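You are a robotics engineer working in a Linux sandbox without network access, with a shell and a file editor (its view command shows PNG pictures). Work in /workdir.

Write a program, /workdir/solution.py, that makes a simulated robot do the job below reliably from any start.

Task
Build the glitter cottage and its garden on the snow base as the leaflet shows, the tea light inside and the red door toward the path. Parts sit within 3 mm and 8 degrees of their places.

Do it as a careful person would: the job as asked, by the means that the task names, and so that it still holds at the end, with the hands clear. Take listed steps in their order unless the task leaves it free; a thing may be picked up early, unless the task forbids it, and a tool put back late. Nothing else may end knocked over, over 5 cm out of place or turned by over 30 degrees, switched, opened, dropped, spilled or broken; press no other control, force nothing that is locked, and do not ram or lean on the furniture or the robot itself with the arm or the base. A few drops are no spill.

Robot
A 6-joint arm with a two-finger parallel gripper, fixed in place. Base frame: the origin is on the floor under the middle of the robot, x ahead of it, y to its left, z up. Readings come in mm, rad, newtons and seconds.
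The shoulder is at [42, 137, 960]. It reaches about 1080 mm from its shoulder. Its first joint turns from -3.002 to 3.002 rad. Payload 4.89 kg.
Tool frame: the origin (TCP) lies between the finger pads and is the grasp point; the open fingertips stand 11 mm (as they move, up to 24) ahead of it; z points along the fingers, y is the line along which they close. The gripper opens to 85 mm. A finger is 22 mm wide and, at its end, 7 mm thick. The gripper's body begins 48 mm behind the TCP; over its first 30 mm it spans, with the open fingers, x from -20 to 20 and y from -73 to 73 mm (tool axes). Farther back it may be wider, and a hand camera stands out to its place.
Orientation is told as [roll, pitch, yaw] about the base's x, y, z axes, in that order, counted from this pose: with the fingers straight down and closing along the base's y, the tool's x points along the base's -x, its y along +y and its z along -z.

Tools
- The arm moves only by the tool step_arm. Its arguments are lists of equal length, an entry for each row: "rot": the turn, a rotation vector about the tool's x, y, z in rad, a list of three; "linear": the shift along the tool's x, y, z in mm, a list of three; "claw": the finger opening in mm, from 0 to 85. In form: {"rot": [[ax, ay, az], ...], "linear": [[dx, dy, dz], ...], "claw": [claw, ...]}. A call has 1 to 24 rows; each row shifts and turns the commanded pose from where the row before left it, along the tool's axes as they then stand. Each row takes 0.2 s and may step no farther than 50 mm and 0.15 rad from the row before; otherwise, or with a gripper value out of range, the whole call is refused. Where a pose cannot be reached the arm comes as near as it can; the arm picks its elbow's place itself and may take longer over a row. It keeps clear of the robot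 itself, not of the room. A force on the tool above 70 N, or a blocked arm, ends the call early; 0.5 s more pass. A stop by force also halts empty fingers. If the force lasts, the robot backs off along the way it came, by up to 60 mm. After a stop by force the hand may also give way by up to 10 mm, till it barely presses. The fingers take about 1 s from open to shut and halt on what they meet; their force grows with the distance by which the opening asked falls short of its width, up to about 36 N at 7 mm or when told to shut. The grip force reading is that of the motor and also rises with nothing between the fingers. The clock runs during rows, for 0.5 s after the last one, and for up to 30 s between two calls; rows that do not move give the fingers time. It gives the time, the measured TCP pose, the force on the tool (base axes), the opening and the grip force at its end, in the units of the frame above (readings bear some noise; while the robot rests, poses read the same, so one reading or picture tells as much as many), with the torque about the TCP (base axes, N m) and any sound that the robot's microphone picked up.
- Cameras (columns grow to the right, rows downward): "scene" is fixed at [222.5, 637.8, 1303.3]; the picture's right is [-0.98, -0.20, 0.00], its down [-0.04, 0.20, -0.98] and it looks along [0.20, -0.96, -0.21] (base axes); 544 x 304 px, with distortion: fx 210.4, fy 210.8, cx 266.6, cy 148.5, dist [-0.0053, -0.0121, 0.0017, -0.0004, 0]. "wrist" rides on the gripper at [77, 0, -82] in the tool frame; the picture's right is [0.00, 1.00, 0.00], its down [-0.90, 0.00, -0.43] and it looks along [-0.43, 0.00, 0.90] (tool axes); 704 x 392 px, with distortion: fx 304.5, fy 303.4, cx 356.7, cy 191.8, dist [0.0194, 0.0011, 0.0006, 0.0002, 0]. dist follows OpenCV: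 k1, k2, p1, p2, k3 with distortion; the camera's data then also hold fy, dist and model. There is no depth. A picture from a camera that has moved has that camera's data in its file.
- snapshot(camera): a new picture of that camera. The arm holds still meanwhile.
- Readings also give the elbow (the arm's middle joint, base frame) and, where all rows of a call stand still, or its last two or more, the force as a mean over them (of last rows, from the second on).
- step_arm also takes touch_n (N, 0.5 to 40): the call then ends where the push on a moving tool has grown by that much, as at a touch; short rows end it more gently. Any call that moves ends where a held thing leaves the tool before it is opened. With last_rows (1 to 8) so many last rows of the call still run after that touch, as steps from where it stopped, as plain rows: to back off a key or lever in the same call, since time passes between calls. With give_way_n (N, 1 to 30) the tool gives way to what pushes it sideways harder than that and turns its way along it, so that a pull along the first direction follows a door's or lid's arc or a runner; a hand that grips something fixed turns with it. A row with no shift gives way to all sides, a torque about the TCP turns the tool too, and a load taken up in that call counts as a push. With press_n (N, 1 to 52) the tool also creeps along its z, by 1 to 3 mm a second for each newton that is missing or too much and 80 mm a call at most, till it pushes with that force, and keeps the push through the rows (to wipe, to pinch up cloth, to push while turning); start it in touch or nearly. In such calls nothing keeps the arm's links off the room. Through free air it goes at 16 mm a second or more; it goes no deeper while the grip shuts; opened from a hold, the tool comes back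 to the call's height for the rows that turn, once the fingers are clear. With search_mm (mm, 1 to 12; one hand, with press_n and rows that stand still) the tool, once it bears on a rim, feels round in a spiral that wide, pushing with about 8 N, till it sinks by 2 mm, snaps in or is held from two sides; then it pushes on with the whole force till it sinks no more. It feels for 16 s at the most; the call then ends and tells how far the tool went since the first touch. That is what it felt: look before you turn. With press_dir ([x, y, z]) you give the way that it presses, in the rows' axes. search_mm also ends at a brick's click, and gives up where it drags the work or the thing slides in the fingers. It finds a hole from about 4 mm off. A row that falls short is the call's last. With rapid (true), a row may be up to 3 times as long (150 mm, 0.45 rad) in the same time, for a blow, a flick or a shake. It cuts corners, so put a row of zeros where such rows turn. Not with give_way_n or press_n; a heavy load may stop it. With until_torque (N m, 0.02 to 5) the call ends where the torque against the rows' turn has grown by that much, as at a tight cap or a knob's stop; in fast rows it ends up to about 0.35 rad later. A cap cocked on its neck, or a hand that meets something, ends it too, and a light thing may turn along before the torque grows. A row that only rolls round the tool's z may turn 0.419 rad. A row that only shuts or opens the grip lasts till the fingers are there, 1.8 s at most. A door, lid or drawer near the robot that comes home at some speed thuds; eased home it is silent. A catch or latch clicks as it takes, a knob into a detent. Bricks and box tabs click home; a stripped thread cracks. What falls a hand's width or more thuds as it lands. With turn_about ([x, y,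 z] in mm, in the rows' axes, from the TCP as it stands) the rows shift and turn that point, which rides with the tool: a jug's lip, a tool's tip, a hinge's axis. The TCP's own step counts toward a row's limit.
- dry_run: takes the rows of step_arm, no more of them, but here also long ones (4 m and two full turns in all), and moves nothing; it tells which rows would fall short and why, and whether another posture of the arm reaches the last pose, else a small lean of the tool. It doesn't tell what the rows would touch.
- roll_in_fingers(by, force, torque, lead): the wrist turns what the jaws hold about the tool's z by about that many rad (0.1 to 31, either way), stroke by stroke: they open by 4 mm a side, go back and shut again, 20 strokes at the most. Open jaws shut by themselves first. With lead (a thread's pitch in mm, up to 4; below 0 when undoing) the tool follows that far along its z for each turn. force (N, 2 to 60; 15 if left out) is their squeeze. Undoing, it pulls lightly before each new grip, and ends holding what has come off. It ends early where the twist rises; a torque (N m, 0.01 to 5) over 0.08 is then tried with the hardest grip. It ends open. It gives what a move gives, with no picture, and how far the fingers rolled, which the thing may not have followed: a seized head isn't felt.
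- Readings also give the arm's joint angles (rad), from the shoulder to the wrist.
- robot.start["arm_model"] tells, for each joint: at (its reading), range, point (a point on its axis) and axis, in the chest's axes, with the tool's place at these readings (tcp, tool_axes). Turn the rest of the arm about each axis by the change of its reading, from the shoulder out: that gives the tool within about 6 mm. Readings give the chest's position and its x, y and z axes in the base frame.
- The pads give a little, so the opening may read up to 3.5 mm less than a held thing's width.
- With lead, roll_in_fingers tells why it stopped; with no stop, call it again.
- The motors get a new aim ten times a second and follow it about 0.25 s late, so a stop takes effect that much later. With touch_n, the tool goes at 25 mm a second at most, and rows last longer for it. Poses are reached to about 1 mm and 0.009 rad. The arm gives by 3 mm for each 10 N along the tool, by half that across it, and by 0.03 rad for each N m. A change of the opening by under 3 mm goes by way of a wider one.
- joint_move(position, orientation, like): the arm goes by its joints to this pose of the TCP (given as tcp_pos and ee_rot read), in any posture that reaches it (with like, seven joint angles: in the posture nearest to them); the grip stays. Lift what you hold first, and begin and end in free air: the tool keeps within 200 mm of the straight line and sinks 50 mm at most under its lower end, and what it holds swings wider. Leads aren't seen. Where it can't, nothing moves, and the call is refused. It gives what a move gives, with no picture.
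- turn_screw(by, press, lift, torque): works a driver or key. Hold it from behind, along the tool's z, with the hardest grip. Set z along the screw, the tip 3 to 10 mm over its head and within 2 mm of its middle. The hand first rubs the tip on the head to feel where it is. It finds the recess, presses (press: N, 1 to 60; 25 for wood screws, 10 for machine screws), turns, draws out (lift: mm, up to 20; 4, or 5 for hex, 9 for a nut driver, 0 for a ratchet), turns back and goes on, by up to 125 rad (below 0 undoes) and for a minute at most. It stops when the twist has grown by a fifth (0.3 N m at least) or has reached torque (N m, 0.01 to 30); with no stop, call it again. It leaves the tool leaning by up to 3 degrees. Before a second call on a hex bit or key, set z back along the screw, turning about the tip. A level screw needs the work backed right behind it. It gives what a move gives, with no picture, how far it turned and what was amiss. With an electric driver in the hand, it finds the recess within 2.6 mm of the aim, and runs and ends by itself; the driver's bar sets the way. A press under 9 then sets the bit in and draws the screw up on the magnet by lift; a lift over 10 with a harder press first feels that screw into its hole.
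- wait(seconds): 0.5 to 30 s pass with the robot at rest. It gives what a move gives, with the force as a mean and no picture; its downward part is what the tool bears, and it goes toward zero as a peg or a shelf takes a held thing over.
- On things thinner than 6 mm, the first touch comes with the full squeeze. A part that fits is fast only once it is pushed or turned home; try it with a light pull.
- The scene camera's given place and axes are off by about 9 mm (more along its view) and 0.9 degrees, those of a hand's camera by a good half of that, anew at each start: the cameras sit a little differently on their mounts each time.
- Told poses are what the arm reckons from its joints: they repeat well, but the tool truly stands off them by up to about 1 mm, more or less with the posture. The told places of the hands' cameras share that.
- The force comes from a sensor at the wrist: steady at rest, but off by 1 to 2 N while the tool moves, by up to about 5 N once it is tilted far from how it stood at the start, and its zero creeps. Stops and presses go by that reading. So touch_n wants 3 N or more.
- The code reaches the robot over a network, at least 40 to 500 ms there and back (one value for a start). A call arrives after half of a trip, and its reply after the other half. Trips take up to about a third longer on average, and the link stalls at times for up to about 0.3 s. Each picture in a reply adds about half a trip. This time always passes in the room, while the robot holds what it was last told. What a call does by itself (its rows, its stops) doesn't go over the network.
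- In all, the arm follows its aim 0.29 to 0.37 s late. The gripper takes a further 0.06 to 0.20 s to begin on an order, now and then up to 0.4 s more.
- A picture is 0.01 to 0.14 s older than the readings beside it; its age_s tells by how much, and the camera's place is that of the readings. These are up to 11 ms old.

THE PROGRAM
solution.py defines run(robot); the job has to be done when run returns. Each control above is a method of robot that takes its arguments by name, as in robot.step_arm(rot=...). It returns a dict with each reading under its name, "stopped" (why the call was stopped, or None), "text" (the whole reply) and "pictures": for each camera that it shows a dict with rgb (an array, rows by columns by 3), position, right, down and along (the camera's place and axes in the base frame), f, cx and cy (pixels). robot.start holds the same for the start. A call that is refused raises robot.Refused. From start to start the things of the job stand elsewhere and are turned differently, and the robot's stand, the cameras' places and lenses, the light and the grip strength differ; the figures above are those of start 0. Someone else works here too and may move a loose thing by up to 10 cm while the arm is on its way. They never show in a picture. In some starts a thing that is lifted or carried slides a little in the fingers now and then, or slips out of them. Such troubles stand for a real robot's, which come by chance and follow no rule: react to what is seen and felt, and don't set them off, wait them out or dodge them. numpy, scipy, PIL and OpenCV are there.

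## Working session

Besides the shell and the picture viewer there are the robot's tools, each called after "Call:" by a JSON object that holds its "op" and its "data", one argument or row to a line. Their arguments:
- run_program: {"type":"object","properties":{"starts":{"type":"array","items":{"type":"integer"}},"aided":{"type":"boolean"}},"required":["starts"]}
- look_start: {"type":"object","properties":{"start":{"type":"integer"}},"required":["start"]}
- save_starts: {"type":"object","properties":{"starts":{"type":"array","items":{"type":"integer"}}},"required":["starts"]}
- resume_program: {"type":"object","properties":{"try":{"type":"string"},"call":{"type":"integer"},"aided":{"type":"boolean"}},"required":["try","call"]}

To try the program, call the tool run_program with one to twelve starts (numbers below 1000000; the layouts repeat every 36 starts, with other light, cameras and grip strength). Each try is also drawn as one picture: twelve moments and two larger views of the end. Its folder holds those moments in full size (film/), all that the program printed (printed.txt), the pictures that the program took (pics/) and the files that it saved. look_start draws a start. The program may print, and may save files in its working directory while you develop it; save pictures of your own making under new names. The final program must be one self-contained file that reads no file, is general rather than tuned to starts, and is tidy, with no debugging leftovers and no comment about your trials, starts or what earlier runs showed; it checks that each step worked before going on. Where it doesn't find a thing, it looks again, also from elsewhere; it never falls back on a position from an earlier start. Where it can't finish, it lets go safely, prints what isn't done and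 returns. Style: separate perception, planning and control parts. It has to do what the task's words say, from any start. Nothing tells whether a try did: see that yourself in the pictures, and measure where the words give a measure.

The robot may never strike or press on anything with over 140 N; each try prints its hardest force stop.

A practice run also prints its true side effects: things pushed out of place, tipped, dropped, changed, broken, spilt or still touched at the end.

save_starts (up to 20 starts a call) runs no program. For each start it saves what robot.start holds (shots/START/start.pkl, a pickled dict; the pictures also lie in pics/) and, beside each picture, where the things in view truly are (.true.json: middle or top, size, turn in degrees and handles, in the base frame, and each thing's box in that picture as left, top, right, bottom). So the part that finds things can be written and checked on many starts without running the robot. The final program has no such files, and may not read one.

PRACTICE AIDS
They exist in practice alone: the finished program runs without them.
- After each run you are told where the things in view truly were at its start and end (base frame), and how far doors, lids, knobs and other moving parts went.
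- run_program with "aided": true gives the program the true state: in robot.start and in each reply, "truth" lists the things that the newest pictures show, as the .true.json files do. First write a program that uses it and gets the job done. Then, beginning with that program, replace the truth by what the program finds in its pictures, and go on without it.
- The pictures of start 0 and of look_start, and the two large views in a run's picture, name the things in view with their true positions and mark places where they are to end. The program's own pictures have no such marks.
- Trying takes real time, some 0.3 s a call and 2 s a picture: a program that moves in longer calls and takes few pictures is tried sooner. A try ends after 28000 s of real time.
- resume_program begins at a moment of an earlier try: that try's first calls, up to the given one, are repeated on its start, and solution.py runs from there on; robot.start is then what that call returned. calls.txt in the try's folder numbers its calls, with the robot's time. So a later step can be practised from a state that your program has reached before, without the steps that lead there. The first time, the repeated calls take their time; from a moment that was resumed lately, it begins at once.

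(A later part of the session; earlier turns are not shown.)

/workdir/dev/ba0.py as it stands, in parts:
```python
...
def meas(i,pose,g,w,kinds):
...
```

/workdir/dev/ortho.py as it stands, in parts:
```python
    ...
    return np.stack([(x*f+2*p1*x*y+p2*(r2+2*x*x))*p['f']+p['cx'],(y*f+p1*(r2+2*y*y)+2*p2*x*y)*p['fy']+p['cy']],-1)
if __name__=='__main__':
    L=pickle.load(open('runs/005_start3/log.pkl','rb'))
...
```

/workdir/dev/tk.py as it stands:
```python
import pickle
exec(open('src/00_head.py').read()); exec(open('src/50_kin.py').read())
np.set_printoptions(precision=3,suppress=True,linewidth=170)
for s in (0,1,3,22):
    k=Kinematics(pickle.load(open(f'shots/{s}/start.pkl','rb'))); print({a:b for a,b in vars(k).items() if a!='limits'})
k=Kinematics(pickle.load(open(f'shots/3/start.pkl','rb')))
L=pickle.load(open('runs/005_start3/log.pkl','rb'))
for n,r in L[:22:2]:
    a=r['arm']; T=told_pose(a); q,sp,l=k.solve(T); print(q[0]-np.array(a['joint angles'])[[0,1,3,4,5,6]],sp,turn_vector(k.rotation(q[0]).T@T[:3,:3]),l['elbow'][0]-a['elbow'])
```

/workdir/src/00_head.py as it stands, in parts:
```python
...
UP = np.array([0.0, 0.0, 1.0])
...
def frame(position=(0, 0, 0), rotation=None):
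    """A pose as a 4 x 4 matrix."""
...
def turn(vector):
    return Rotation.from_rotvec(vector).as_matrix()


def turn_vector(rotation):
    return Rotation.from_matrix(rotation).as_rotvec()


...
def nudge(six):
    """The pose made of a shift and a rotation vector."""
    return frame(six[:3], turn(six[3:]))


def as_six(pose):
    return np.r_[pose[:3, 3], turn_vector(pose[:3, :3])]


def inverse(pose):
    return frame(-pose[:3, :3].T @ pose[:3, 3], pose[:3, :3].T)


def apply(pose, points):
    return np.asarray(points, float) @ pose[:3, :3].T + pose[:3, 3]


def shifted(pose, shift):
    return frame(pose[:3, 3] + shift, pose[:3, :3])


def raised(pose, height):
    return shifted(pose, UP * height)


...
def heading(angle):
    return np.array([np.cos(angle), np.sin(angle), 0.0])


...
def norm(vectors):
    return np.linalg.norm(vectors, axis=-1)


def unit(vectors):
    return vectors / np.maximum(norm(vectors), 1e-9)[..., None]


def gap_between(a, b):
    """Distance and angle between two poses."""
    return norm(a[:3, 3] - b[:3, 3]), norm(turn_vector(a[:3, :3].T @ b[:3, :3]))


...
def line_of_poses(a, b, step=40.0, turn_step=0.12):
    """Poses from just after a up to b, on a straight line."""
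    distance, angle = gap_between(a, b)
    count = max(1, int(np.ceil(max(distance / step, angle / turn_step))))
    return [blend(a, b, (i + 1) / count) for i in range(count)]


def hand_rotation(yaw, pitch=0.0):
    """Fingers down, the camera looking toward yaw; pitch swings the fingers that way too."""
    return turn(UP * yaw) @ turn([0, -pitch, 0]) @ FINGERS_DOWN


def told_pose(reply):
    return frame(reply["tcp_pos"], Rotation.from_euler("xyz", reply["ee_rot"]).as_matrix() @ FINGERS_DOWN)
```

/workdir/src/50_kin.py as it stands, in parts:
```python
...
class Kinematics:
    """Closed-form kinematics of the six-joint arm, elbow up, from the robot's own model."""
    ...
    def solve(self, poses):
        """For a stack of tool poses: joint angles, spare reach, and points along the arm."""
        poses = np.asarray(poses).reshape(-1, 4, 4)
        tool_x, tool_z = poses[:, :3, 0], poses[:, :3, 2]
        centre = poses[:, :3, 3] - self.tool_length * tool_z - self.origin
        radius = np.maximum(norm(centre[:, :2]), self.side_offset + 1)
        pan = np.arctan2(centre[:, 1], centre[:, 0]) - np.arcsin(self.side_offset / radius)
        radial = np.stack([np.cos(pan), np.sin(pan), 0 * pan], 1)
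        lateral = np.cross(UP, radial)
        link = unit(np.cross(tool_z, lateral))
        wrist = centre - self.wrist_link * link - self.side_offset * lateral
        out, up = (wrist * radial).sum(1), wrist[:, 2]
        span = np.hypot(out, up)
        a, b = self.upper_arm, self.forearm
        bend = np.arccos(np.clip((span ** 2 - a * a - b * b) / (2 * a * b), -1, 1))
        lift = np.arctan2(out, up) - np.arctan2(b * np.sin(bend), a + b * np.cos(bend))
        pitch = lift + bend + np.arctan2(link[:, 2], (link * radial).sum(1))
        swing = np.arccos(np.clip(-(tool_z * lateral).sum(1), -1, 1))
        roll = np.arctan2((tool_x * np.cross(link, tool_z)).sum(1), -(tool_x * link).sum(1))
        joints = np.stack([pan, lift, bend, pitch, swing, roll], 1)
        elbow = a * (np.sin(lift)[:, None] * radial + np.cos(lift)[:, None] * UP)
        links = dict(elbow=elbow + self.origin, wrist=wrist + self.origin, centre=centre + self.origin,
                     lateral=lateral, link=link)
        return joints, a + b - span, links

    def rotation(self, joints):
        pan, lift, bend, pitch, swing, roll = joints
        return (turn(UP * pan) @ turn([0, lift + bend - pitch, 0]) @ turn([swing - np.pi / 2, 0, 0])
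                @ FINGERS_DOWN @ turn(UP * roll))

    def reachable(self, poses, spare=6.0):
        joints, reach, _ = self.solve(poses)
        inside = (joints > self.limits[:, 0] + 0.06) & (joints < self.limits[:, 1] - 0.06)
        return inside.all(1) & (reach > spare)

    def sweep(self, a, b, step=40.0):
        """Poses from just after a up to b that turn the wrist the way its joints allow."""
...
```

```bash
cd /workdir && sed -i 's/swing = np.arccos(np.clip(-(tool_z \* lateral)/swing = np.arccos(np.clip((tool_z * lateral)/; s/turn(\[swing - np.pi \/ 2, 0, 0\])/turn([np.pi \/ 2 - swing, 0, 0])/' src/50_kin.py && python3 dev/tk.py | tail -3 && cat > dev/lib1.py <<'E'
import pickle
CAM=np.array([77.,0,-80])
class A:
    def __init__(s,robot):
        s.r=robot; s.last=robot.start; s.aim=told_pose(s.last); s.claw=85.; s.log=[]; s.k=Kinematics(robot.start)
    @property
    def pose(s): return told_pose(s.last)
    def follow(s,poses,claw=None,**kw):
        if claw is not None: s.claw=claw
        assert s.k.reachable(poses).all(),'unreachable'
        for i in range(0,len(poses),24):
            c=poses[i:i+24]; rows=np.array([as_six(inverse(a)@b) for a,b in zip([s.aim]+c,c)])
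            s.last=s.r.step_arm(rot=rows[:,3:].tolist(),linear=rows[:,:3].tolist(),claw=[s.claw]*len(c),**kw)
            if s.last['stopped']:
                print('STOP',s.last['stopped']); s.aim=s.pose
                assert 'touch_n' in kw
                break
            s.aim=c[-1]
            assert gap_between(s.aim,s.pose)[0]<15 or kw
        return s.last
    def err(s,T=None):
        T=s.aim if T is None else T
        return np.r_[s.pose[:3,3]-T[:3,3],1000*turn_vector(s.pose[:3,:3]@T[:3,:3].T)]
    def line(s,T,step=40,hold=0,claw=None,**kw): return s.follow(line_of_poses(s.aim,T,step)+[T]*hold,claw,**kw)
    def travel(s,T,z=940,hold=1):
        z=max(z,T[2,3],s.aim[2,3]); a=raised(s.aim,z-s.aim[2,3]); b=raised(T,z-T[2,3])
        s.follow(line_of_poses(s.aim,a)+s.k.sweep(a,b)+line_of_poses(b,T)+[T]*hold)
    def cam_at(s,target,dist,yaw,tilt):
        R=hand_rotation(np.radians(yaw),np.radians(tilt-25.4))
        return frame(np.array(target)-R@np.array([-0.4285,0,0.9035])*dist-R@CAM,R)
    def snap(s,name,cam='wrist'):
        r=s.r.snapshot(camera=cam); r['arm']={k:v for k,v in s.last.items() if k not in('pictures','truth')}
        s.log.append((name,r)); return r
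    def save(s): pickle.dump(s.log,open('log.pkl','wb'))
    def show(s,tag='',T=None):
        l=s.last; print(tag,'t',l['clock'],'p',l['tcp_pos'],'err',np.round(s.err(T),1),'F',l.get('mean force',l['contact_force']),'T',l['torque'],'op',l['opening'],l['finger_force'],l.get('sound',''))
E
cat src/00_head.py src/50_kin.py dev/lib1.py - > solution.py <<'E'
def run(robot):
  a=A(robot)
  try:
    def view(name,t,dist,yaw,tilt,z=900):
        a.travel(a.cam_at(t,dist,yaw,tilt),z); a.snap(name)
    B=np.array([714,-151,764.])
    for yaw,tilt,dist in [(0,40,200),(100,15,190),(-150,20,200),(-70,15,190)]:
        view('base',B+25*heading(np.radians(yaw)),dist,yaw,tilt)
    for yaw,tilt,dist in [(0,55,150),(-60,45,150)]:
        view('tea',[565,-302,765],dist,yaw,tilt)
    for yaw,tilt,dist in [(-50,55,160),(-90,45,160)]:
        view('lantern',[539,-420,785],dist,yaw,tilt)
    for yaw,tilt,dist in [(14,55,190),(-70,45,190),(-30,15,200)]:
        view('roof',[666,-350,790],dist,yaw,tilt)
    for yaw,tilt,dist in [(-60,50,170),(-90,45,170)]:
        view('trees',[750,-440,800],dist,yaw,tilt)
    for t,yaw,tilt,dist in [([585,95,780],-6,50,160),([665,87,790],-6,50,170),([745,80,820],-6,50,170),([740,80,820],40,40,180),([665,87,790],84,25,200),([730,80,810],84,15,190),([600,93,780],84,20,160),([665,87,790],-96,25,200),([700,87,800],-170,35,190),([610,87,780],-170,40,190)]:
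        view('rack',t,dist,yaw,tilt,930)
    a.travel(frame([600,0,1050],hand_rotation(0))); a.snap('high')
    for c in (0,10,25,40,60):
        a.line(a.aim,hold=6,claw=c); a.snap(f'claw{c}'); a.show('claw')
    p=robot.start['pictures']['scene']; c=p['position']+330*p['along']; print(c)
    for yaw,cl in ((0,85),(60,85),(-30,85),(60,10)):
        a.claw=cl; a.travel(frame(c-[0,0,60],hand_rotation(np.radians(yaw))),hold=4); a.snap('hand','scene')
    a.claw=0
    T=frame([590,-200,790],hand_rotation(0)); a.travel(T,1000,hold=0); a.show('arr')
    a.line(T,hold=2); a.show('hold')
    for i in range(4):
        e=a.err(T); a.line(frame(a.aim[:3,3]-e[:3],turn(-e[3:]/1000)@a.aim[:3,:3]),hold=1); a.show('corr',T)
    for i in range(3):
        a.line(raised(a.aim,-3),hold=0); T=raised(T,-3); a.show('down',T)
    for d in ([.3,0,0],[.3,0,0],[-.3,0,0],[-.3,0,0],[-.3,0,0],[0,.3,0],[0,.3,0],[0,-.3,0],[0,-.3,0],[0,-.3,0]):
        a.line(shifted(a.aim,d),hold=1); T=shifted(T,d); a.show(f'{d}',T)
    r=a.line(raised(a.aim,-15),step=1.5,touch_n=3); a.show('table'); print(r['text'])
    a.line(raised(a.aim,4),hold=3); a.show('up')
    r=a.line(shifted(a.aim,[42,0,0]),step=2,touch_n=6); a.show('base push')
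    a.line(shifted(a.aim,[-5,0,0])); a.claw=0
    a.travel(frame([580,10,779],hand_rotation(0)),900)
    r=a.line(shifted(a.aim,[0,36,0]),step=2,touch_n=6); a.show('rack push')
    a.line(shifted(a.aim,[0,-5,0])); a.travel(frame([600,-50,1000],hand_rotation(0))); r=a.snap('after'); print([(t['name'],t['centre'],t['yaw']) for t in r['truth'] if 'base' in t['name'] or 'rack' in t['name'] or 'fence' in t['name']])
  finally: a.save()
E
```

```text
[ 0.001  0.001  0.001  0.001 -0.001  0.001] [448.367] [-0. -0.  0.] [-2.812 -6.778 -0.001]
[ 0.    -0.    -0.001 -0.001 -0.001  0.001] [340.909] [ 0. -0. -0.] [-2.944 -6.687  0.324]
[ 0.     0.001 -0.001 -0.    -0.     0.   ] [329.577] [0. 0. 0.] [-3.042 -6.354 -0.089]
```

Call:
{"op": "run_program", "data": {
  "starts": [3],
  "aided": true
}}

```text
start 3: the program ran to its end; ended at 210 s after 100 calls; force stops 0; side effects: none; picture: runs/006_start3/film.png
truly, at the start (base frame, mm): snow base middle [714.0, -151.0, 757.0], turned -88.0 degrees; door gable middle [728.0, 80.0, 805.0], turned -96.0 degrees; window gable middle [776.0, 76.0, 805.0], turned -96.0 degrees; side wall middle [644.0, 89.0, 784.0], turned -96.0 degrees; picket fence middle [555.0, 98.0, 773.0], turned -96.0 degrees; side wall middle [687.0, 84.0, 784.0], turned -96.0 degrees; picket fence middle [599.0, 93.0, 773.0], turned -96.0 degrees; snowy roof middle [666.0, -350.0, 785.0], turned -76.0 degrees; battery tea light middle [565.0, -302.0, 767.0], turned -44.0 degrees; green brush tree middle [794.0, -449.0, 783.0], turned -148.0 degrees; green brush tree middle [763.0, -298.0, 783.0], turned -90.0 degrees; cream brush tree middle [714.0, -471.0, 783.0], turned -83.0 degrees; toy snowman middle [554.0, -106.0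, 777.0], turned -173.0 degrees; toy lantern post middle [539.0, -420.0, 782.0], turned -93.0 degrees; slotted drying rack middle [665.0, 87.0, 758.0], turned -96.0 degrees; cottage leaflet middle [909.0, -160.0, 883.0], turned -90.0 degrees
truly, at the end (base frame, mm): snow base middle [720.0, -150.0, 757.0], turned -87.0 degrees; door gable middle [729.0, 85.0, 805.0], turned -99.0 degrees; window gable middle [774.0, 78.0, 805.0], turned -99.0 degrees; side wall middle [645.0, 99.0, 784.0], turned -99.0 degrees; picket fence middle [559.0, 114.0, 773.0], turned -99.0 degrees; side wall middle [689.0, 92.0, 784.0], turned -99.0 degrees; picket fence middle [602.0, 106.0, 773.0], turned -99.0 degrees; snowy roof middle [666.0, -350.0, 785.0], turned -76.0 degrees; battery tea light middle [565.0, -302.0, 767.0], turned -44.0 degrees; green brush tree middle [794.0, -449.0, 783.0], turned -148.0 degrees; green brush tree middle [763.0, -298.0, 783.0], turned -90.0 degrees; cream brush tree middle [714.0, -471.0, 783.0], turned -83.0 degrees; toy snowman middle [554.0, -106.0, 777.0], turned -173.0 degrees; toy lantern post middle [539.0, -420.0, 782.0], turned -93.0 degrees; slotted drying rack middle [667.0, 95.0, 758.0], turned -99.0 degrees; cottage leaflet middle [909.0, -160.0, 883.0], turned -90.0 degrees
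 t 178.3 p [590.1, -199.8, 781.2] err [-0.2  0.2  0.2  0.   2.  -2. ] F [-0.1, 0.3, -0.2] T [-0.05, -0.02, 0.01] op 0.0 28.5 
[-0.3, 0, 0] t 179.5 p [590.1, -199.8, 781.2] err [ 0.1  0.2  0.2  0.   2.  -2. ] F [0.1, 0.3, -0.1] T [-0.04, 0.02, 0.02] op 0.0 27.7 
[-0.3, 0, 0] t 180.8 p [588.7, -199.6, 781.0] err [-1.   0.4  0.   0.   2.  -2. ] F [-0.4, 0.0, -0.3] T [0.0, -0.06, 0.0] op 0.0 27.9 
[0, 0.3, 0] t 182.0 p [588.8, -199.6, 781.0] err [-0.9  0.1  0.   0.   2.  -2. ] F [-0.6, -0.1, 0.1] T [0.02, -0.1, 0.0] op 0.0 27.8 
[0, 0.3, 0] t 183.3 p [588.8, -199.6, 781.0] err [-0.9 -0.2  0.   0.   2.  -2. ] F [-0.6, 0.1, -0.1] T [-0.01, -0.09, 0.0] op 0.0 27.6 
[0, -0.3, 0] t 184.5 p [588.8, -199.6, 781.0] err [-0.9  0.1  0.   0.   2.  -2. ] F [-0.7, 0.2, -0.2] T [-0.03, -0.09, 0.0] op 0.0 28.5 
[0, -0.3, 0] t 185.8 p [588.8, -199.6, 781.0] err [-0.9  0.4  0.   0.   2.  -2. ] F [-0.6, 0.2, 0.0] T [-0.02, -0.09, 0.0] op 0.0 27.4 
[0, -0.3, 0] t 187.0 p [588.8, -199.6, 781.0] err [-0.9  0.7  0.   0.   2.  -2. ] F [-0.7, 0.1, 0.0] T [-0.02, -0.1, 0.01] op 0.0 27.9 
STOP stopped in row 8: the force on the tool changed by as much as was asked; the commanded pose now lies on the row's line, as far along as the tool got
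table t 189.2 p [589.0, -199.8, 773.8] err [0. 0. 0. 0. 0. 0.] F [0.3, 0.1, 0.6] T [-0.03, 0.03, 0.0] op 0.0 27.9 
clock: 189.2
tcp_pos: [589.0, -199.8, 773.8]
ee_rot: [0.0, 0.002, -0.002]
contact_force: [0.3, 0.1, 0.6]
torque: [-0.03, 0.03, 0.0]
opening: 0.0
finger_force: 27.9
joint angles: [-0.599, 0.524, 0.0, 1.967, 2.491, 1.573, -0.599]
elbow: [239.0, -114.2, 1328.0]
joints allow a turn about the tool's z of: [3.665, -2.443]
chest position: [-0.2, 0.0, 960.0]
chest axes: [[1.0, 0.0, 0.0], [0.0, 1.0, 0.0], [0.0, 0.0, 1.0]]
stopped in row 8: the force on the tool changed by as much as was asked; the commanded pose now lies on the row's line, as far along as the tool got
up t 190.8 p [589.0, -199.6, 777.9] err [0.  0.2 0.1 0.  0.  0. ] F [-0.42, 0.34, -0.02] T [-0.03, -0.03, 0.0] op 0.0 28.0 
base push t 195.9 p [631.0, -200.5, 778.2] err [ 0.  -0.7  0.4  0.   2.  -0. ] F [-1.5, -0.2, 0.5] T [-0.01, -0.02, 0.01] op 0.0 28.0 
rack push t 205.2 p [580.9, 45.3, 780.0] err [ 0.9 -0.7  1.  -2.   2.  -2. ] F [-0.4, -1.2, 0.6] T [0.03, -0.06, -0.01] op 0.0 28.6 
[('snow base', [720.0, -150.0, 757.0], -87.0), ('picket fence', [559.0, 114.0, 773.0], -99.0), ('picket fence', [602.0, 106.0, 773.0], -99.0), ('slotted drying rack', [667.0, 95.0, 758.0], -99.0)]
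```

```bash
cd /workdir; cat $(ls -d runs/* | tail -1)/printed.txt | cut -c1-200 | head -48
```

```text
claw t 124.7 p [597.5, -0.2, 1051.2] err [-2.5 -0.2  1.2 -2.   5.  -3. ] F [-0.33, 0.27, -0.02] T [-0.02, -0.05, 0.01] op 0.0 27.4 
claw t 127.3 p [597.5, -0.2, 1051.2] err [-2.5 -0.2  1.2 -2.   5.  -3. ] F [-0.37, 0.2, 0.06] T [-0.01, -0.08, 0.01] op 9.9 0.0 
claw t 130.0 p [597.5, -0.2, 1051.2] err [-2.5 -0.2  1.2 -2.   5.  -3. ] F [-0.28, 0.3, 0.04] T [-0.07, -0.02, 0.01] op 24.8 0.2 
claw t 132.9 p [597.5, -0.2, 1051.2] err [-2.5 -0.2  1.2 -2.   5.  -3. ] F [-0.15, 0.53, -0.1] T [-0.1, 0.0, 0.01] op 40.0 0.1 
claw t 135.8 p [597.5, -0.3, 1051.2] err [-2.5 -0.3  1.2 -2.   5.  -3. ] F [-0.04, 0.44, -0.26] T [-0.09, 0.03, 0.02] op 60.1 0.0 
[ 251.607  467.978 1190.512]
arr t 165.1 p [588.0, -200.5, 791.7] err [-2.  -0.5  1.7  0.   3.  -2. ] F [0.3, 0.2, 0.0] T [-0.02, 0.04, 0.02] op 0.0 28.0 
hold t 166.5 p [588.0, -200.6, 791.8] err [-2.  -0.6  1.8  0.   2.  -2. ] F [0.33, 0.33, -0.16] T [-0.07, 0.0, 0.02] op 0.0 28.0 
corr t 167.8 p [590.1, -199.9, 789.8] err [ 0.1  0.1 -0.2  0.   2.  -2. ] F [-0.4, -0.3, 0.0] T [0.03, -0.06, 0.01] op 0.0 28.2 
corr t 169.0 p [590.1, -200.0, 789.9] err [ 0.1  0.  -0.1  0.   2.  -2. ] F [-0.4, 0.1, 0.3] T [-0.03, -0.06, -0.01] op 0.0 27.7 
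corr t 170.3 p [590.0, -200.0, 789.9] err [ 0.   0.  -0.1 -2.  -7.   7. ] F [-0.3, 0.1, 0.1] T [-0.02, -0.04, 0.01] op 0.0 27.8 
corr t 171.5 p [590.1, -199.9, 790.0] err [ 0.1  0.1  0.   0.   2.  -2. ] F [-0.2, 0.0, 0.1] T [0.0, -0.03, 0.0] op 0.0 27.8 
down t 172.5 p [589.9, -199.8, 786.7] err [-0.1  0.2 -0.3  0.   2.  -2. ] F [0.0, -0.1, 0.2] T [0.01, 0.0, -0.01] op 0.0 27.4 
down t 173.6 p [590.1, -199.9, 784.1] err [ 0.1  0.1  0.1  0.   2.  -2. ] F [-0.3, 0.2, 0.1] T [-0.05, -0.03, 0.01] op 0.0 27.7 
down t 174.6 p [590.1, -199.8, 781.2] err [ 0.1  0.2  0.2  0.   2.  -2. ] F [0.2, 0.4, -0.3] T [-0.05, 0.03, 0.01] op 0.0 27.7 
[0.3, 0, 0] t 175.8 p [590.1, -199.8, 781.2] err [-0.2  0.2  0.2  0.   2.  -2. ] F [0.0, 0.2, -0.2] T [-0.04, 0.0, 0.01] op 0.0 27.9 
[0.3, 0, 0] t 177.1 p [590.1, -199.8, 781.2] err [-0.5  0.2  0.2  0.   2.  -2. ] F [-0.1, 0.4, -0.2] T [-0.05, -0.01, 0.0] op 0.0 28.2 
[-0.3, 0, 0] t 178.3 p [590.1, -199.8, 781.2] err [-0.2  0.2  0.2  0.   2.  -2. ] F [-0.1, 0.3, -0.2] T [-0.05, -0.02, 0.01] op 0.0 28.5 
[-0.3, 0, 0] t 179.5 p [590.1, -199.8, 781.2] err [ 0.1  0.2  0.2  0.   2.  -2. ] F [0.1, 0.3, -0.1] T [-0.04, 0.02, 0.02] op 0.0 27.7 
[-0.3, 0, 0] t 180.8 p [588.7, -199.6, 781.0] err [-1.   0.4  0.   0.   2.  -2. ] F [-0.4, 0.0, -0.3] T [0.0, -0.06, 0.0] op 0.0 27.9 
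[0, 0.3, 0] t 182.0 p [588.8, -199.6, 781.0] err [-0.9  0.1  0.   0.   2.  -2. ] F [-0.6, -0.1, 0.1] T [0.02, -0.1, 0.0] op 0.0 27.8 
[0, 0.3, 0] t 183.3 p [588.8, -199.6, 781.0] err [-0.9 -0.2  0.   0.   2.  -2. ] F [-0.6, 0.1, -0.1] T [-0.01, -0.09, 0.0] op 0.0 27.6 
[0, -0.3, 0] t 184.5 p [588.8, -199.6, 781.0] err [-0.9  0.1  0.   0.   2.  -2. ] F [-0.7, 0.2, -0.2] T [-0.03, -0.09, 0.0] op 0.0 28.5 
[0, -0.3, 0] t 185.8 p [588.8, -199.6, 781.0] err [-0.9  0.4  0.   0.   2.  -2. ] F [-0.6, 0.2, 0.0] T [-0.02, -0.09, 0.0] op 0.0 27.4 
[0, -0.3, 0] t 187.0 p [588.8, -199.6, 781.0] err [-0.9  0.7  0.   0.   2.  -2. ] F [-0.7, 0.1, 0.0] T [-0.02, -0.1, 0.01] op 0.0 27.9 
STOP stopped in row 8: the force on the tool changed by as much as was asked; the commanded pose now lies on the row's line, as far along as the tool got
table t 189.2 p [589.0, -199.8, 773.8] err [0. 0. 0. 0. 0. 0.] F [0.3, 0.1, 0.6] T [-0.03, 0.03, 0.0] op 0.0 27.9 
clock: 189.2
tcp_pos: [589.0, -199.8, 773.8]
ee_rot: [0.0, 0.002, -0.002]
contact_force: [0.3, 0.1, 0.6]
torque: [-0.03, 0.03, 0.0]
opening: 0.0
finger_force: 27.9
joint angles: [-0.599, 0.524, 0.0, 1.967, 2.491, 1.573, -0.599]
elbow: [239.0, -114.2, 1328.0]
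joints allow a turn about the tool's z of: [3.665, -2.443]
chest position: [-0.2, 0.0, 960.0]
chest axes: [[1.0, 0.0, 0.0], [0.0, 1.0, 0.0], [0.0, 0.0, 1.0]]
stopped in row 8: the force on the tool changed by as much as was asked; the commanded pose now lies on the row's line, as far along as the tool got
up t 190.8 p [589.0, -199.6, 777.9] err [0.  0.2 0.1 0.  0.  0. ] F [-0.42, 0.34, -0.02] T [-0.03, -0.03, 0.0] op 0.0 28.0 
base push t 195.9 p [631.0, -200.5, 778.2] err [ 0.  -0.7  0.4  0.   2.  -0. ] F [-1.5, -0.2, 0.5] T [-0.01, -0.02, 0.01] op 0.0 28.0 
rack push t 205.2 p [580.9, 45.3, 780.0] err [ 0.9 -0.7  1.  -2.   2.  -2. ] F [-0.4, -1.2, 0.6] T [0.03, -0.06, -0.01] op 0.0 28.6 
[('snow base', [720.0, -150.0, 757.0], -87.0), ('picket fence', [559.0, 114.0, 773.0], -99.0), ('picket fence', [602.0, 106.0, 773.0], -99.0), ('slotted drying rack', [667.0, 95.0, 758.0], -99.0)]
```

```bash
cd /workdir && python3 - <<'E'
import pickle,cv2,numpy as np
L=pickle.load(open('runs/006_start3/log.pkl','rb'))
L5=pickle.load(open('runs/005_start3/log.pkl','rb'))
print([(i,n) for i,(n,r) in enumerate(L)])
def g(r,x0=232,x1=472,y0=72,y1=312,f=2): 
    im=list(r[1]['pictures'].values())[0]['rgb'][y0:y1,x0:x1,::-1][::-1,::-1]
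    return cv2.resize(im,None,fx=f,fy=f,interpolation=cv2.INTER_CUBIC)
ims=[g(L[i]) for i in (4,6,8,11,13,14,15,21)]+[g(L5[i]) for i in (15,16,17)]+[g(L[22])]
cv2.imwrite('view/a.png',np.vstack([np.hstack(ims[i:i+4]) for i in (0,4,8)]))
ims=[cv2.resize(r['pictures']['scene']['rgb'][50:230,180:360,::-1],None,fx=2.6,fy=2.6,interpolation=cv2.INTER_CUBIC) for n,r in L if n=='hand']
cv2.imwrite('view/b.png',np.clip(np.hstack(ims)*1.6,0,255).astype('u1'))
E
```

```text
[(0, 'base'), (1, 'base'), (2, 'base'), (3, 'base'), (4, 'tea'), (5, 'tea'), (6, 'lantern'), (7, 'lantern'), (8, 'roof'), (9, 'roof'), (10, 'roof'), (11, 'trees'), (12, 'trees'), (13, 'rack'), (14, 'rack'), (15, 'rack'), (16, 'rack'), (17, 'rack'), (18, 'rack'), (19, 'rack'), (20, 'rack'), (21, 'rack'), (22, 'rack'), (23, 'high'), (24, 'claw0'), (25, 'claw10'), (26, 'claw25'), (27, 'claw40'), (28, 'claw60'), (29, 'hand'), (30, 'hand'), (31, 'hand'), (32, 'hand'), (33, 'after')]
```

View /workdir/view/a.png

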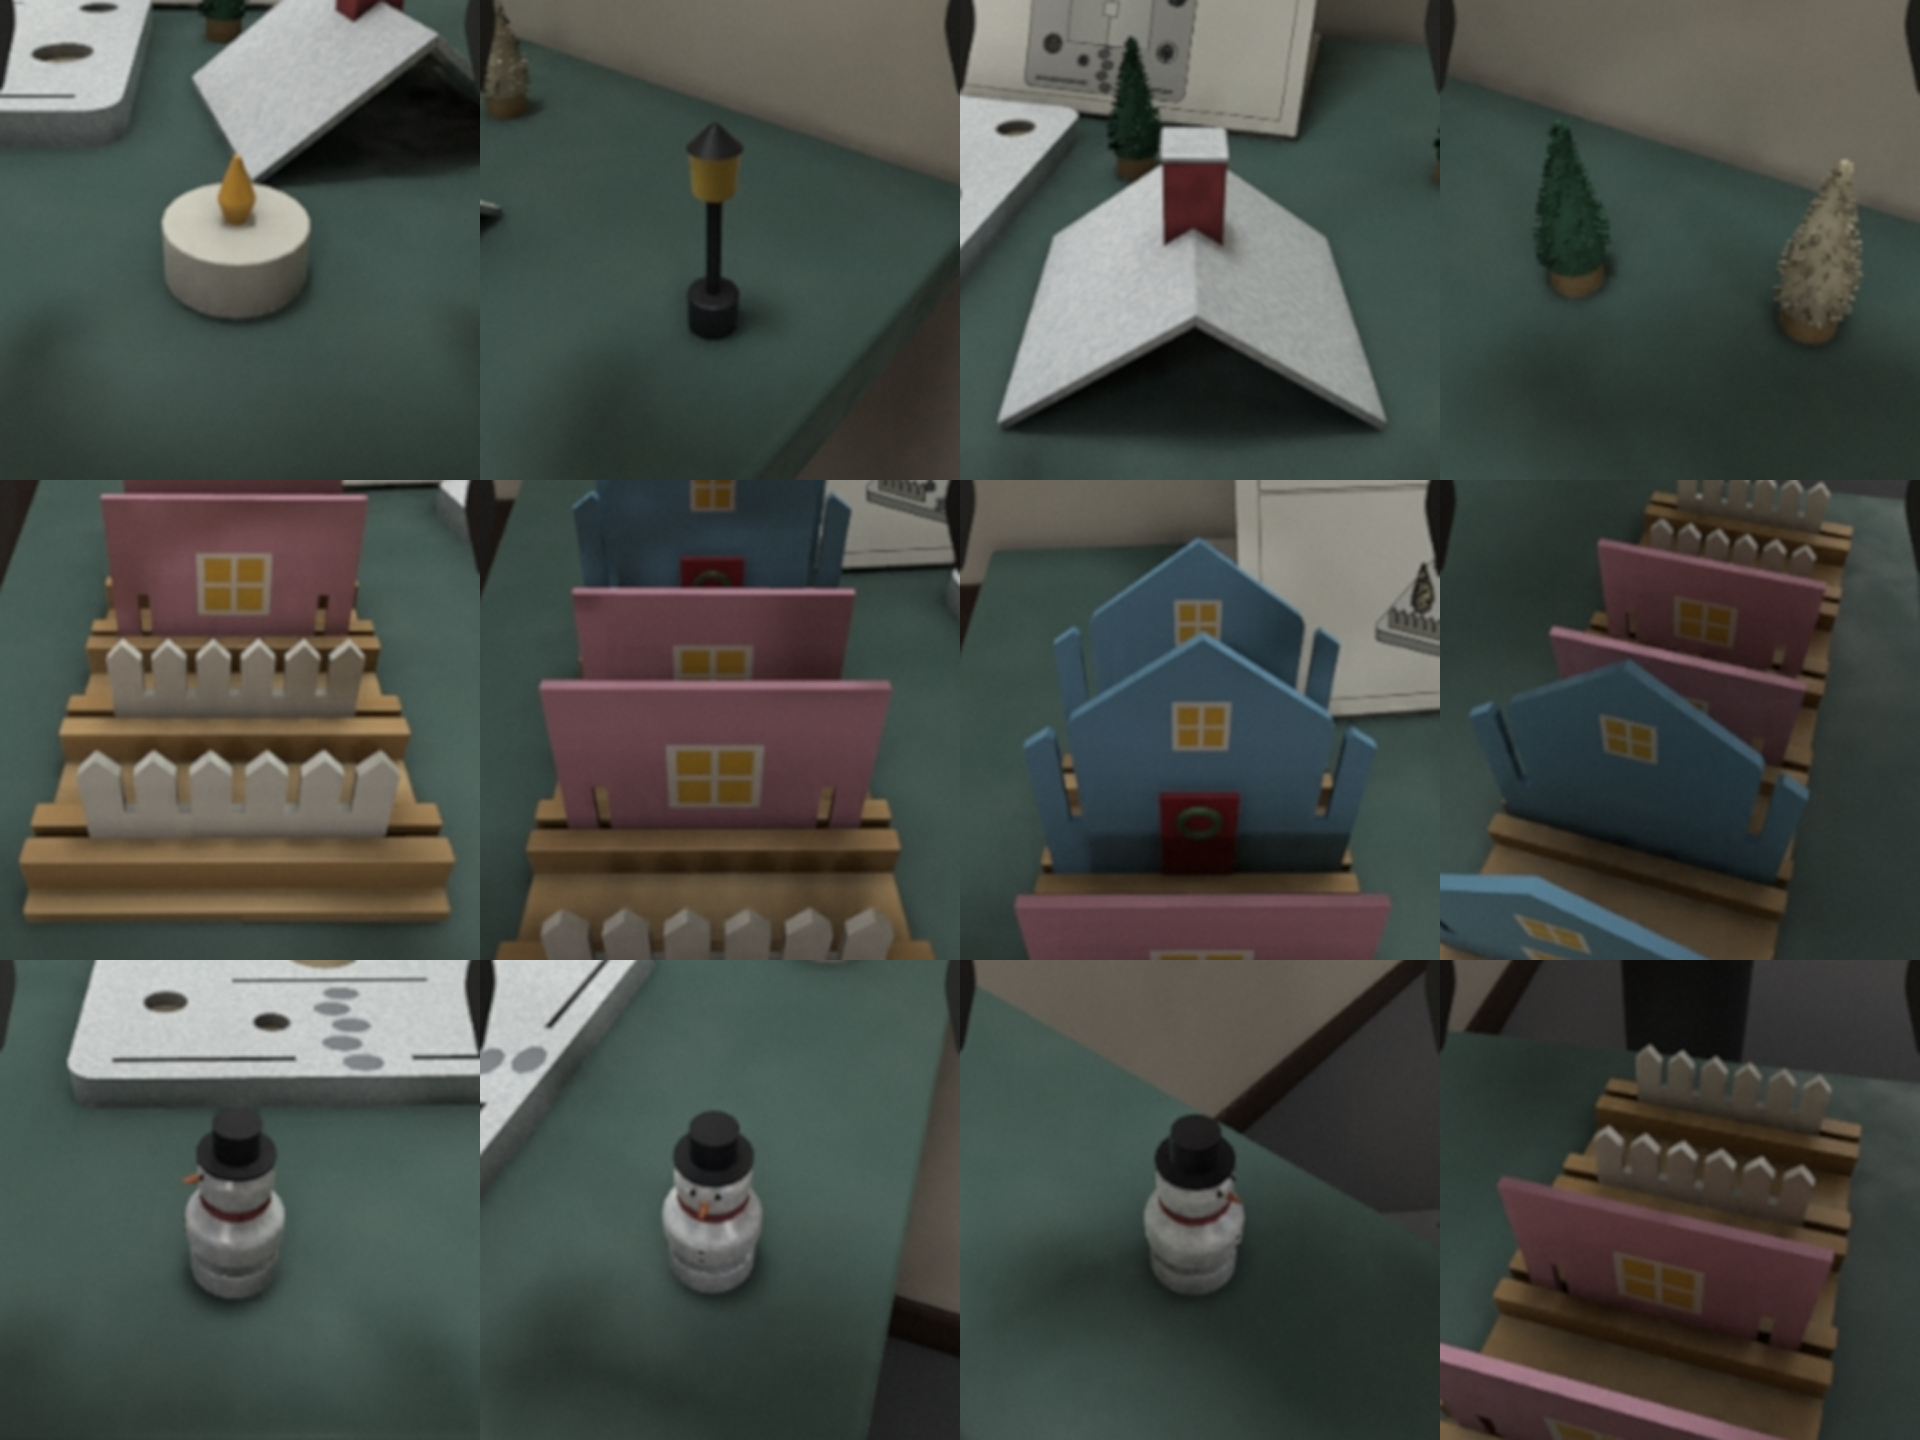

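View /workdir/view/b.png

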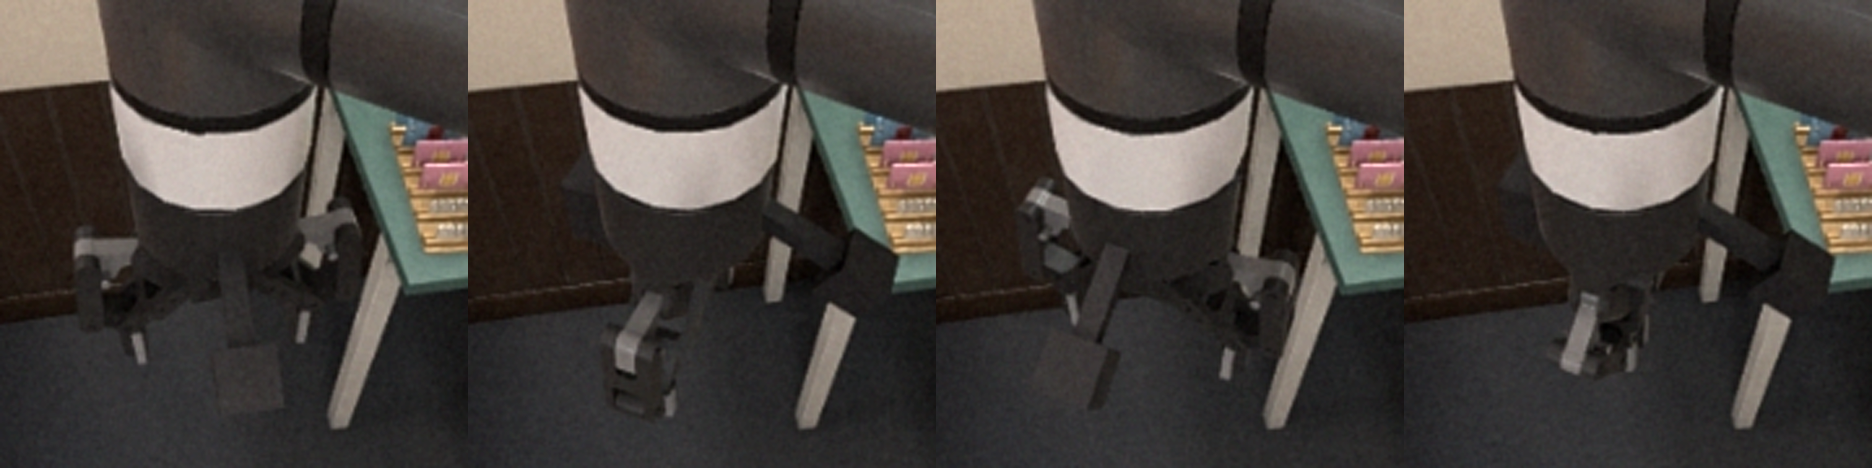

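```bash
cd /workdir && cat > dev/meas.py <<'E'
import pickle,sys
exec(open('src/00_head.py').read())
L=pickle.load(open('runs/006_start3/log.pkl','rb')); L5=pickle.load(open('runs/005_start3/log.pkl','rb'))
X=nudge(np.r_[2.48,-3.33,3.1,np.radians([.45,-.3,-.37])])
def cam(r):
    p=r[1]['pictures']['wrist']; return p,shifted(frame(p['position'],np.array([p['right'],p['down'],p['along']]).T)@X,[0,0,1.45])
def project(r,P):
    p,T=cam(r); Q=apply(inverse(T),P)
    x=Q[...,0]/Q[...,2]; y=Q[...,1]/Q[...,2]; k1,k2,p1,p2,k3=p['dist']; r2=x*x+y*y; f=1+k1*r2+k2*r2*r2
    return np.stack([(x*f+2*p1*x*y+p2*(r2+2*x*x))*p['f']+p['cx'],(y*f+p1*(r2+2*y*y)+2*p2*x*y)*p['fy']+p['cy']],-1)
def rect(r,o,ex,ez,w,h0,h1,s=7,gain=1.4):
    u,v=np.meshgrid(np.arange(-w,w,1/s),np.arange(h1,h0,-1/s))
    P=np.array(o)+u[...,None]*ex+v[...,None]*ez; m=project(r,P).astype('f4')
    im=cv2.remap(cam(r)[0]['rgb'][:,:,::-1],m[...,0],m[...,1],cv2.INTER_CUBIC); im=np.clip(im*gain,0,255).astype('u1'); g=im.copy()
    for k in range(-100,101,10):
        cv2.line(g,(int((k+w)*s),0),(int((k+w)*s),2000),(0,255,255)); cv2.line(g,(0,int((h1-k)*s)),(2000,int((h1-k)*s)),(0,255,255))
    im=cv2.addWeighted(im,.75,g,.25,0)
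    for k in range(-100,101,10):
        cv2.putText(im,str(k),(int((k+w)*s)-8,12),0,.4,(0,255,255)); cv2.putText(im,str(k),(0,int((h1-k)*s)+4),0,.4,(0,255,255))
    return im
def ray(r,uv):
    p,T=cam(r); K=np.array([[p['f'],0,p['cx']],[0,p['fy'],p['cy']],[0,0,1]]); x=cv2.undistortPoints(np.array([[uv]],float),K,np.array(p['dist']))[0,0]
    return T[:3,3],T[:3,:3]@np.r_[x,1]
def on(r,uv,z=750): o,d=ray(r,uv); return o+d*(z-o[2])/d[2]
if __name__=='__main__':
    ex=heading(np.radians(-96.1)); n=np.cross(UP,ex); c=np.array([665,86.8,755.])
    def plate(i,k,lean,face=-1.5): return rect(L[i],c+n*(k+face+(-1.2*0 if lean else 0)),ex,UP*np.cos(lean)+n*np.sin(lean),50,-3,103,6)
    ims=[plate(15,66-1,-.033),plate(14,-22,.033),plate(13,-110,0)]
    cv2.imwrite('view/a.png',np.hstack(ims))
E
python3 dev/meas.py
```

```text
(no output)
```

View /workdir/view/a.png

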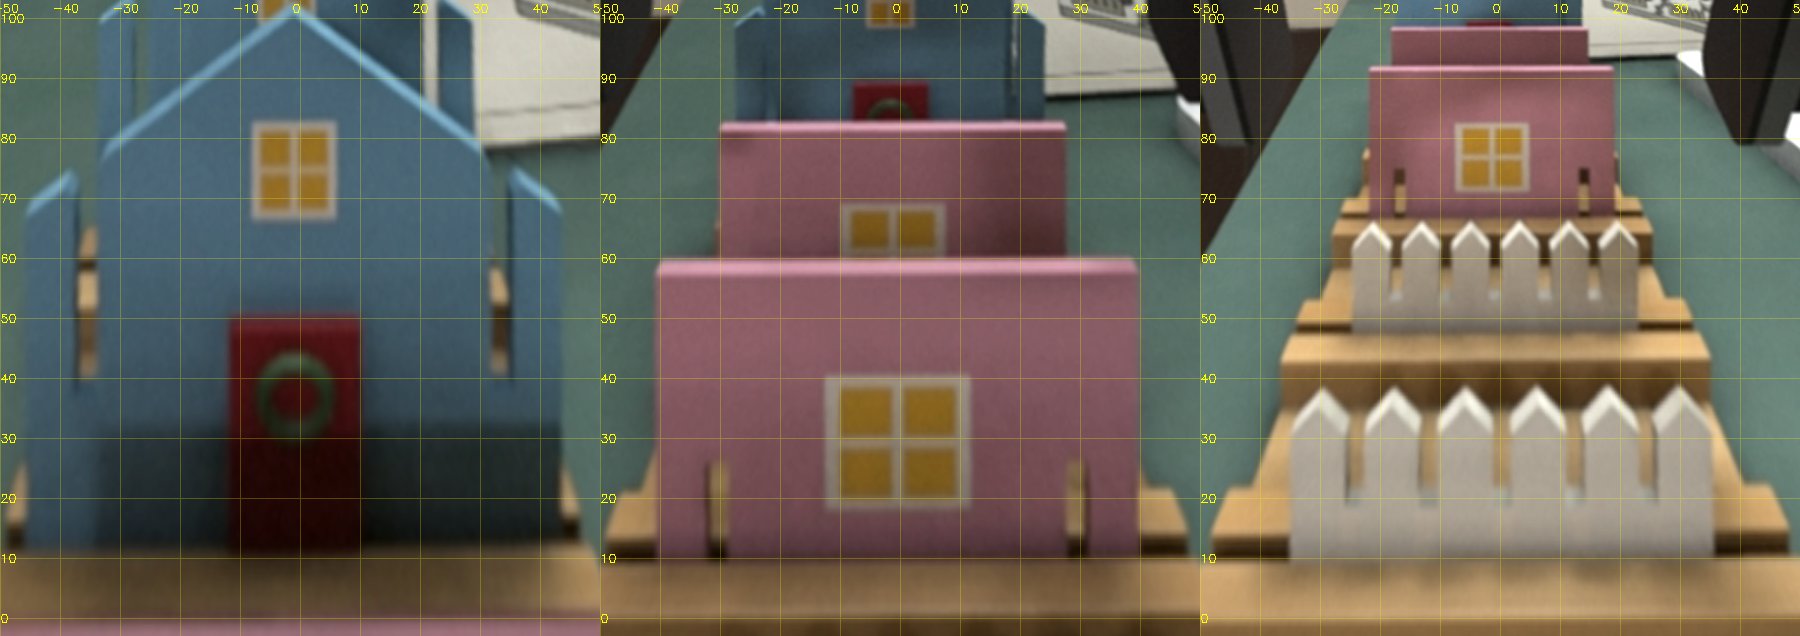

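```bash
cd /workdir && cat > dev/meas2.py <<'E'
exec(open('dev/meas.py').read().split("if __name__")[0])
def side(r,c,w=20,h=70,s=9):
    o=cam(r)[1][:3,3]; d=unit((np.array(c+[750])-o)*[1,1,0]); ex=np.cross(d,UP)
    print('elev',np.degrees(np.arctan2(o[2]-780,norm((np.array(c)-o[:2])))).round(1))
    return rect(r,c+[750],ex,UP,w,-16,h,s,1.7)
ims=[side(L[4],[565,-302],22),side(L[6],[539,-420],14),side(L[11],[714,-471]),side(L[11],[794,-449]),side(L5[15],[554,-106])]
ex=heading(np.radians(-76)); n=np.cross(UP,ex); c=np.array([666,-350,750.])
a=np.hstack(ims)
b=np.hstack([rect(L[8],c-46*n,ex,UP,60,-5,45,7),rect(L[10],c+[0,0,69],ex,n,25,-25,25,7),rect(L[9],c,n,UP,50,25,75,7)])
w=max(a.shape[1],b.shape[1]); pad=lambda i:np.pad(i,((0,0),(0,w-i.shape[1]),(0,0)))
cv2.imwrite('view/a.png',np.vstack([pad(a),pad(b)]))
E
python3 dev/meas2.py
```

```text
elev 29.0
elev 35.5
elev 40.6
elev 37.6
elev 44.9
```

View /workdir/view/a.png

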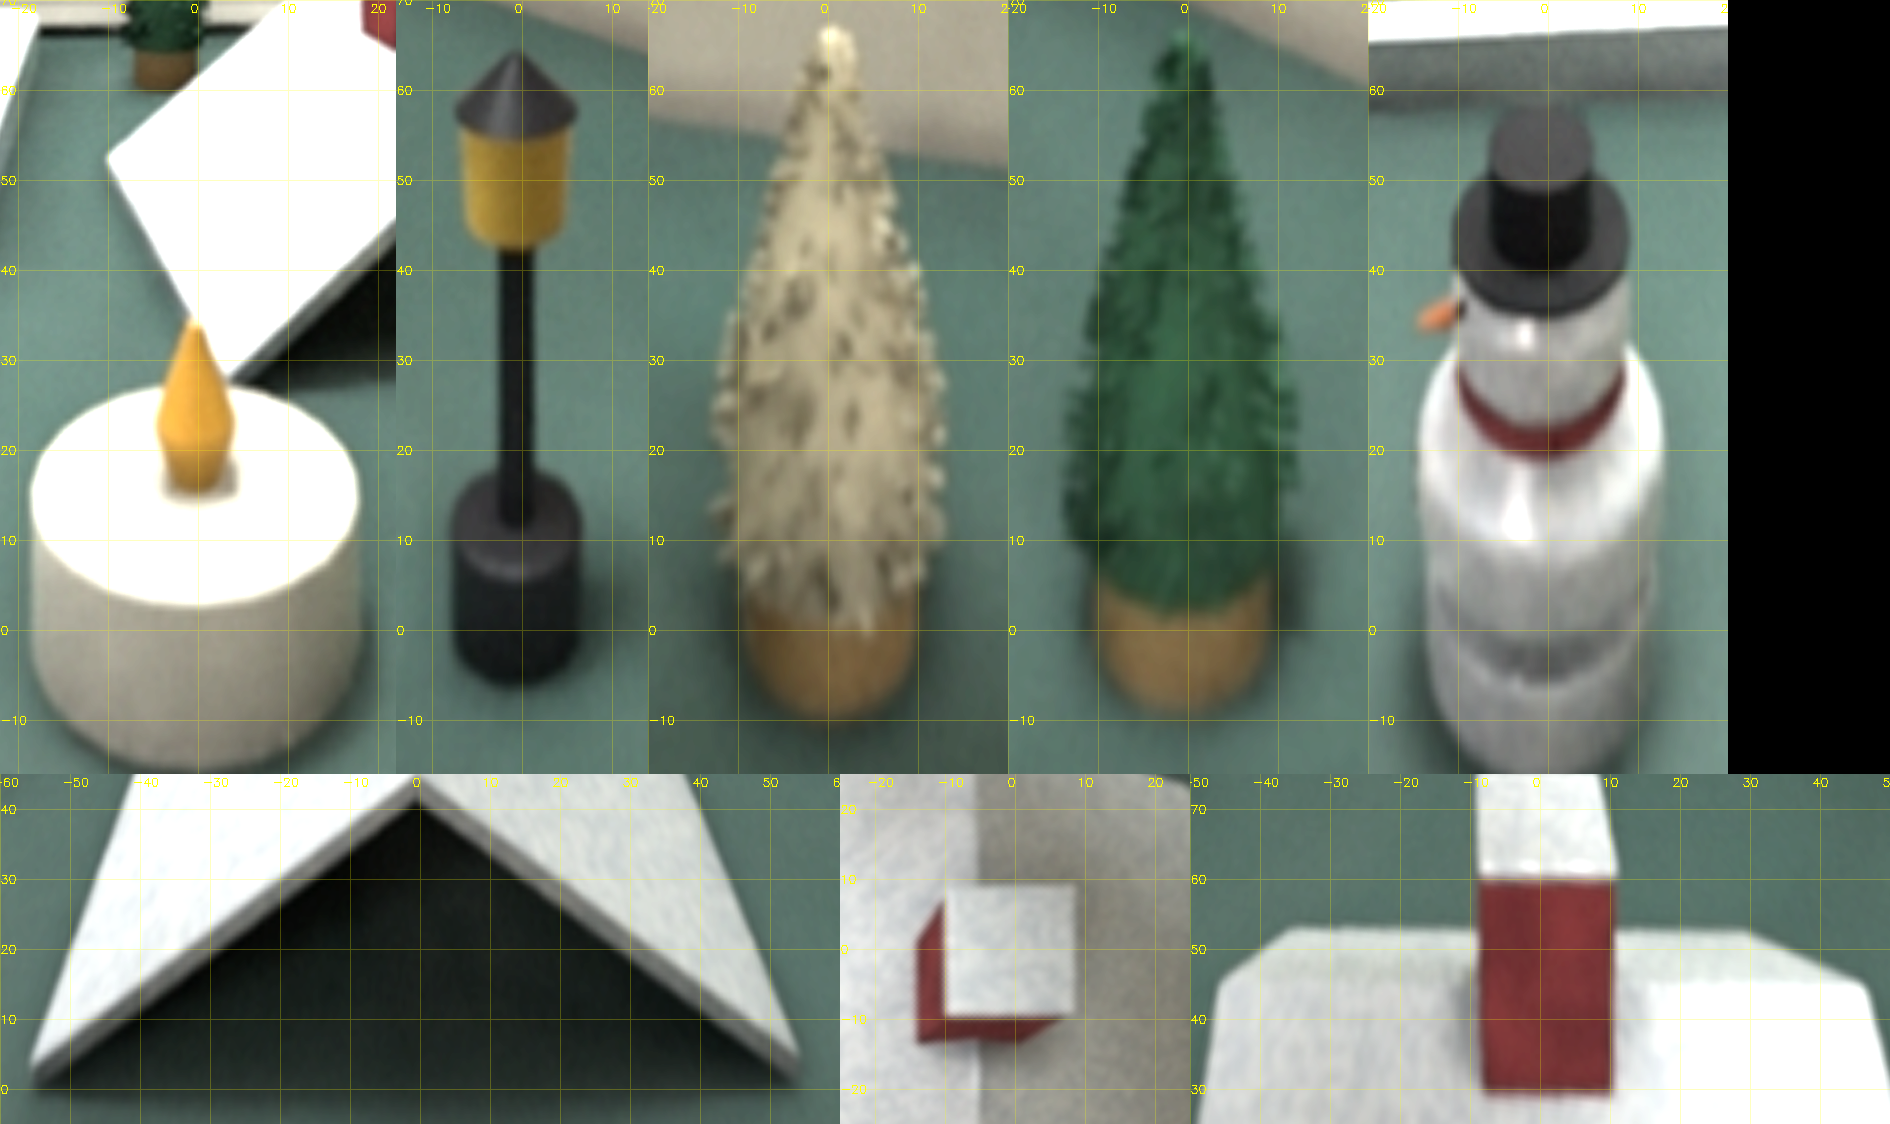

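```bash
cd /workdir && cat src/00_head.py src/50_kin.py dev/lib1.py - > solution.py <<'E'
def run(robot):
  a=A(robot)
  try:
    B=np.array([714,-151,764.])
    def rec(tag):
        r=a.snap(tag); r['aim']=a.aim.copy()
    for yaw,tilt,dist in [(0,40,200),(100,15,190),(-150,20,200),(-70,15,190)]:
        a.travel(a.cam_at(B+25*heading(np.radians(yaw)),dist,yaw,tilt),900); rec('cal')
    a.travel(frame([735,-151,850],hand_rotation(0)),900,hold=0); rec('arr')
    a.line(a.aim,hold=2); rec('hold')
    for d,n in (([.25,0,0],5),([-.25,0,0],6),([0,.25,0],5),([0,-.25,0],6),([0,0,-2],4)):
        for i in range(n): a.line(shifted(a.aim,d)); rec(str(d))
    for d,n in (([0,0,.002],6),([0,0,-.002],7),([0,.002,0],6),([.002,0,0],6)):
        for i in range(n): a.line(frame(a.aim[:3,3],turn(d)@a.aim[:3,:3])); rec(str(d))
    for d in ([.3,0,0],[0,.3,0],[-.5,0,0],[0,-.5,0]):
        T=shifted(a.aim,d); a.follow([raised(T,8),raised(T,8),raised(T,4),T]); rec('hop'+str(d))
  finally: a.save()
E
```

```text
(no output)
```

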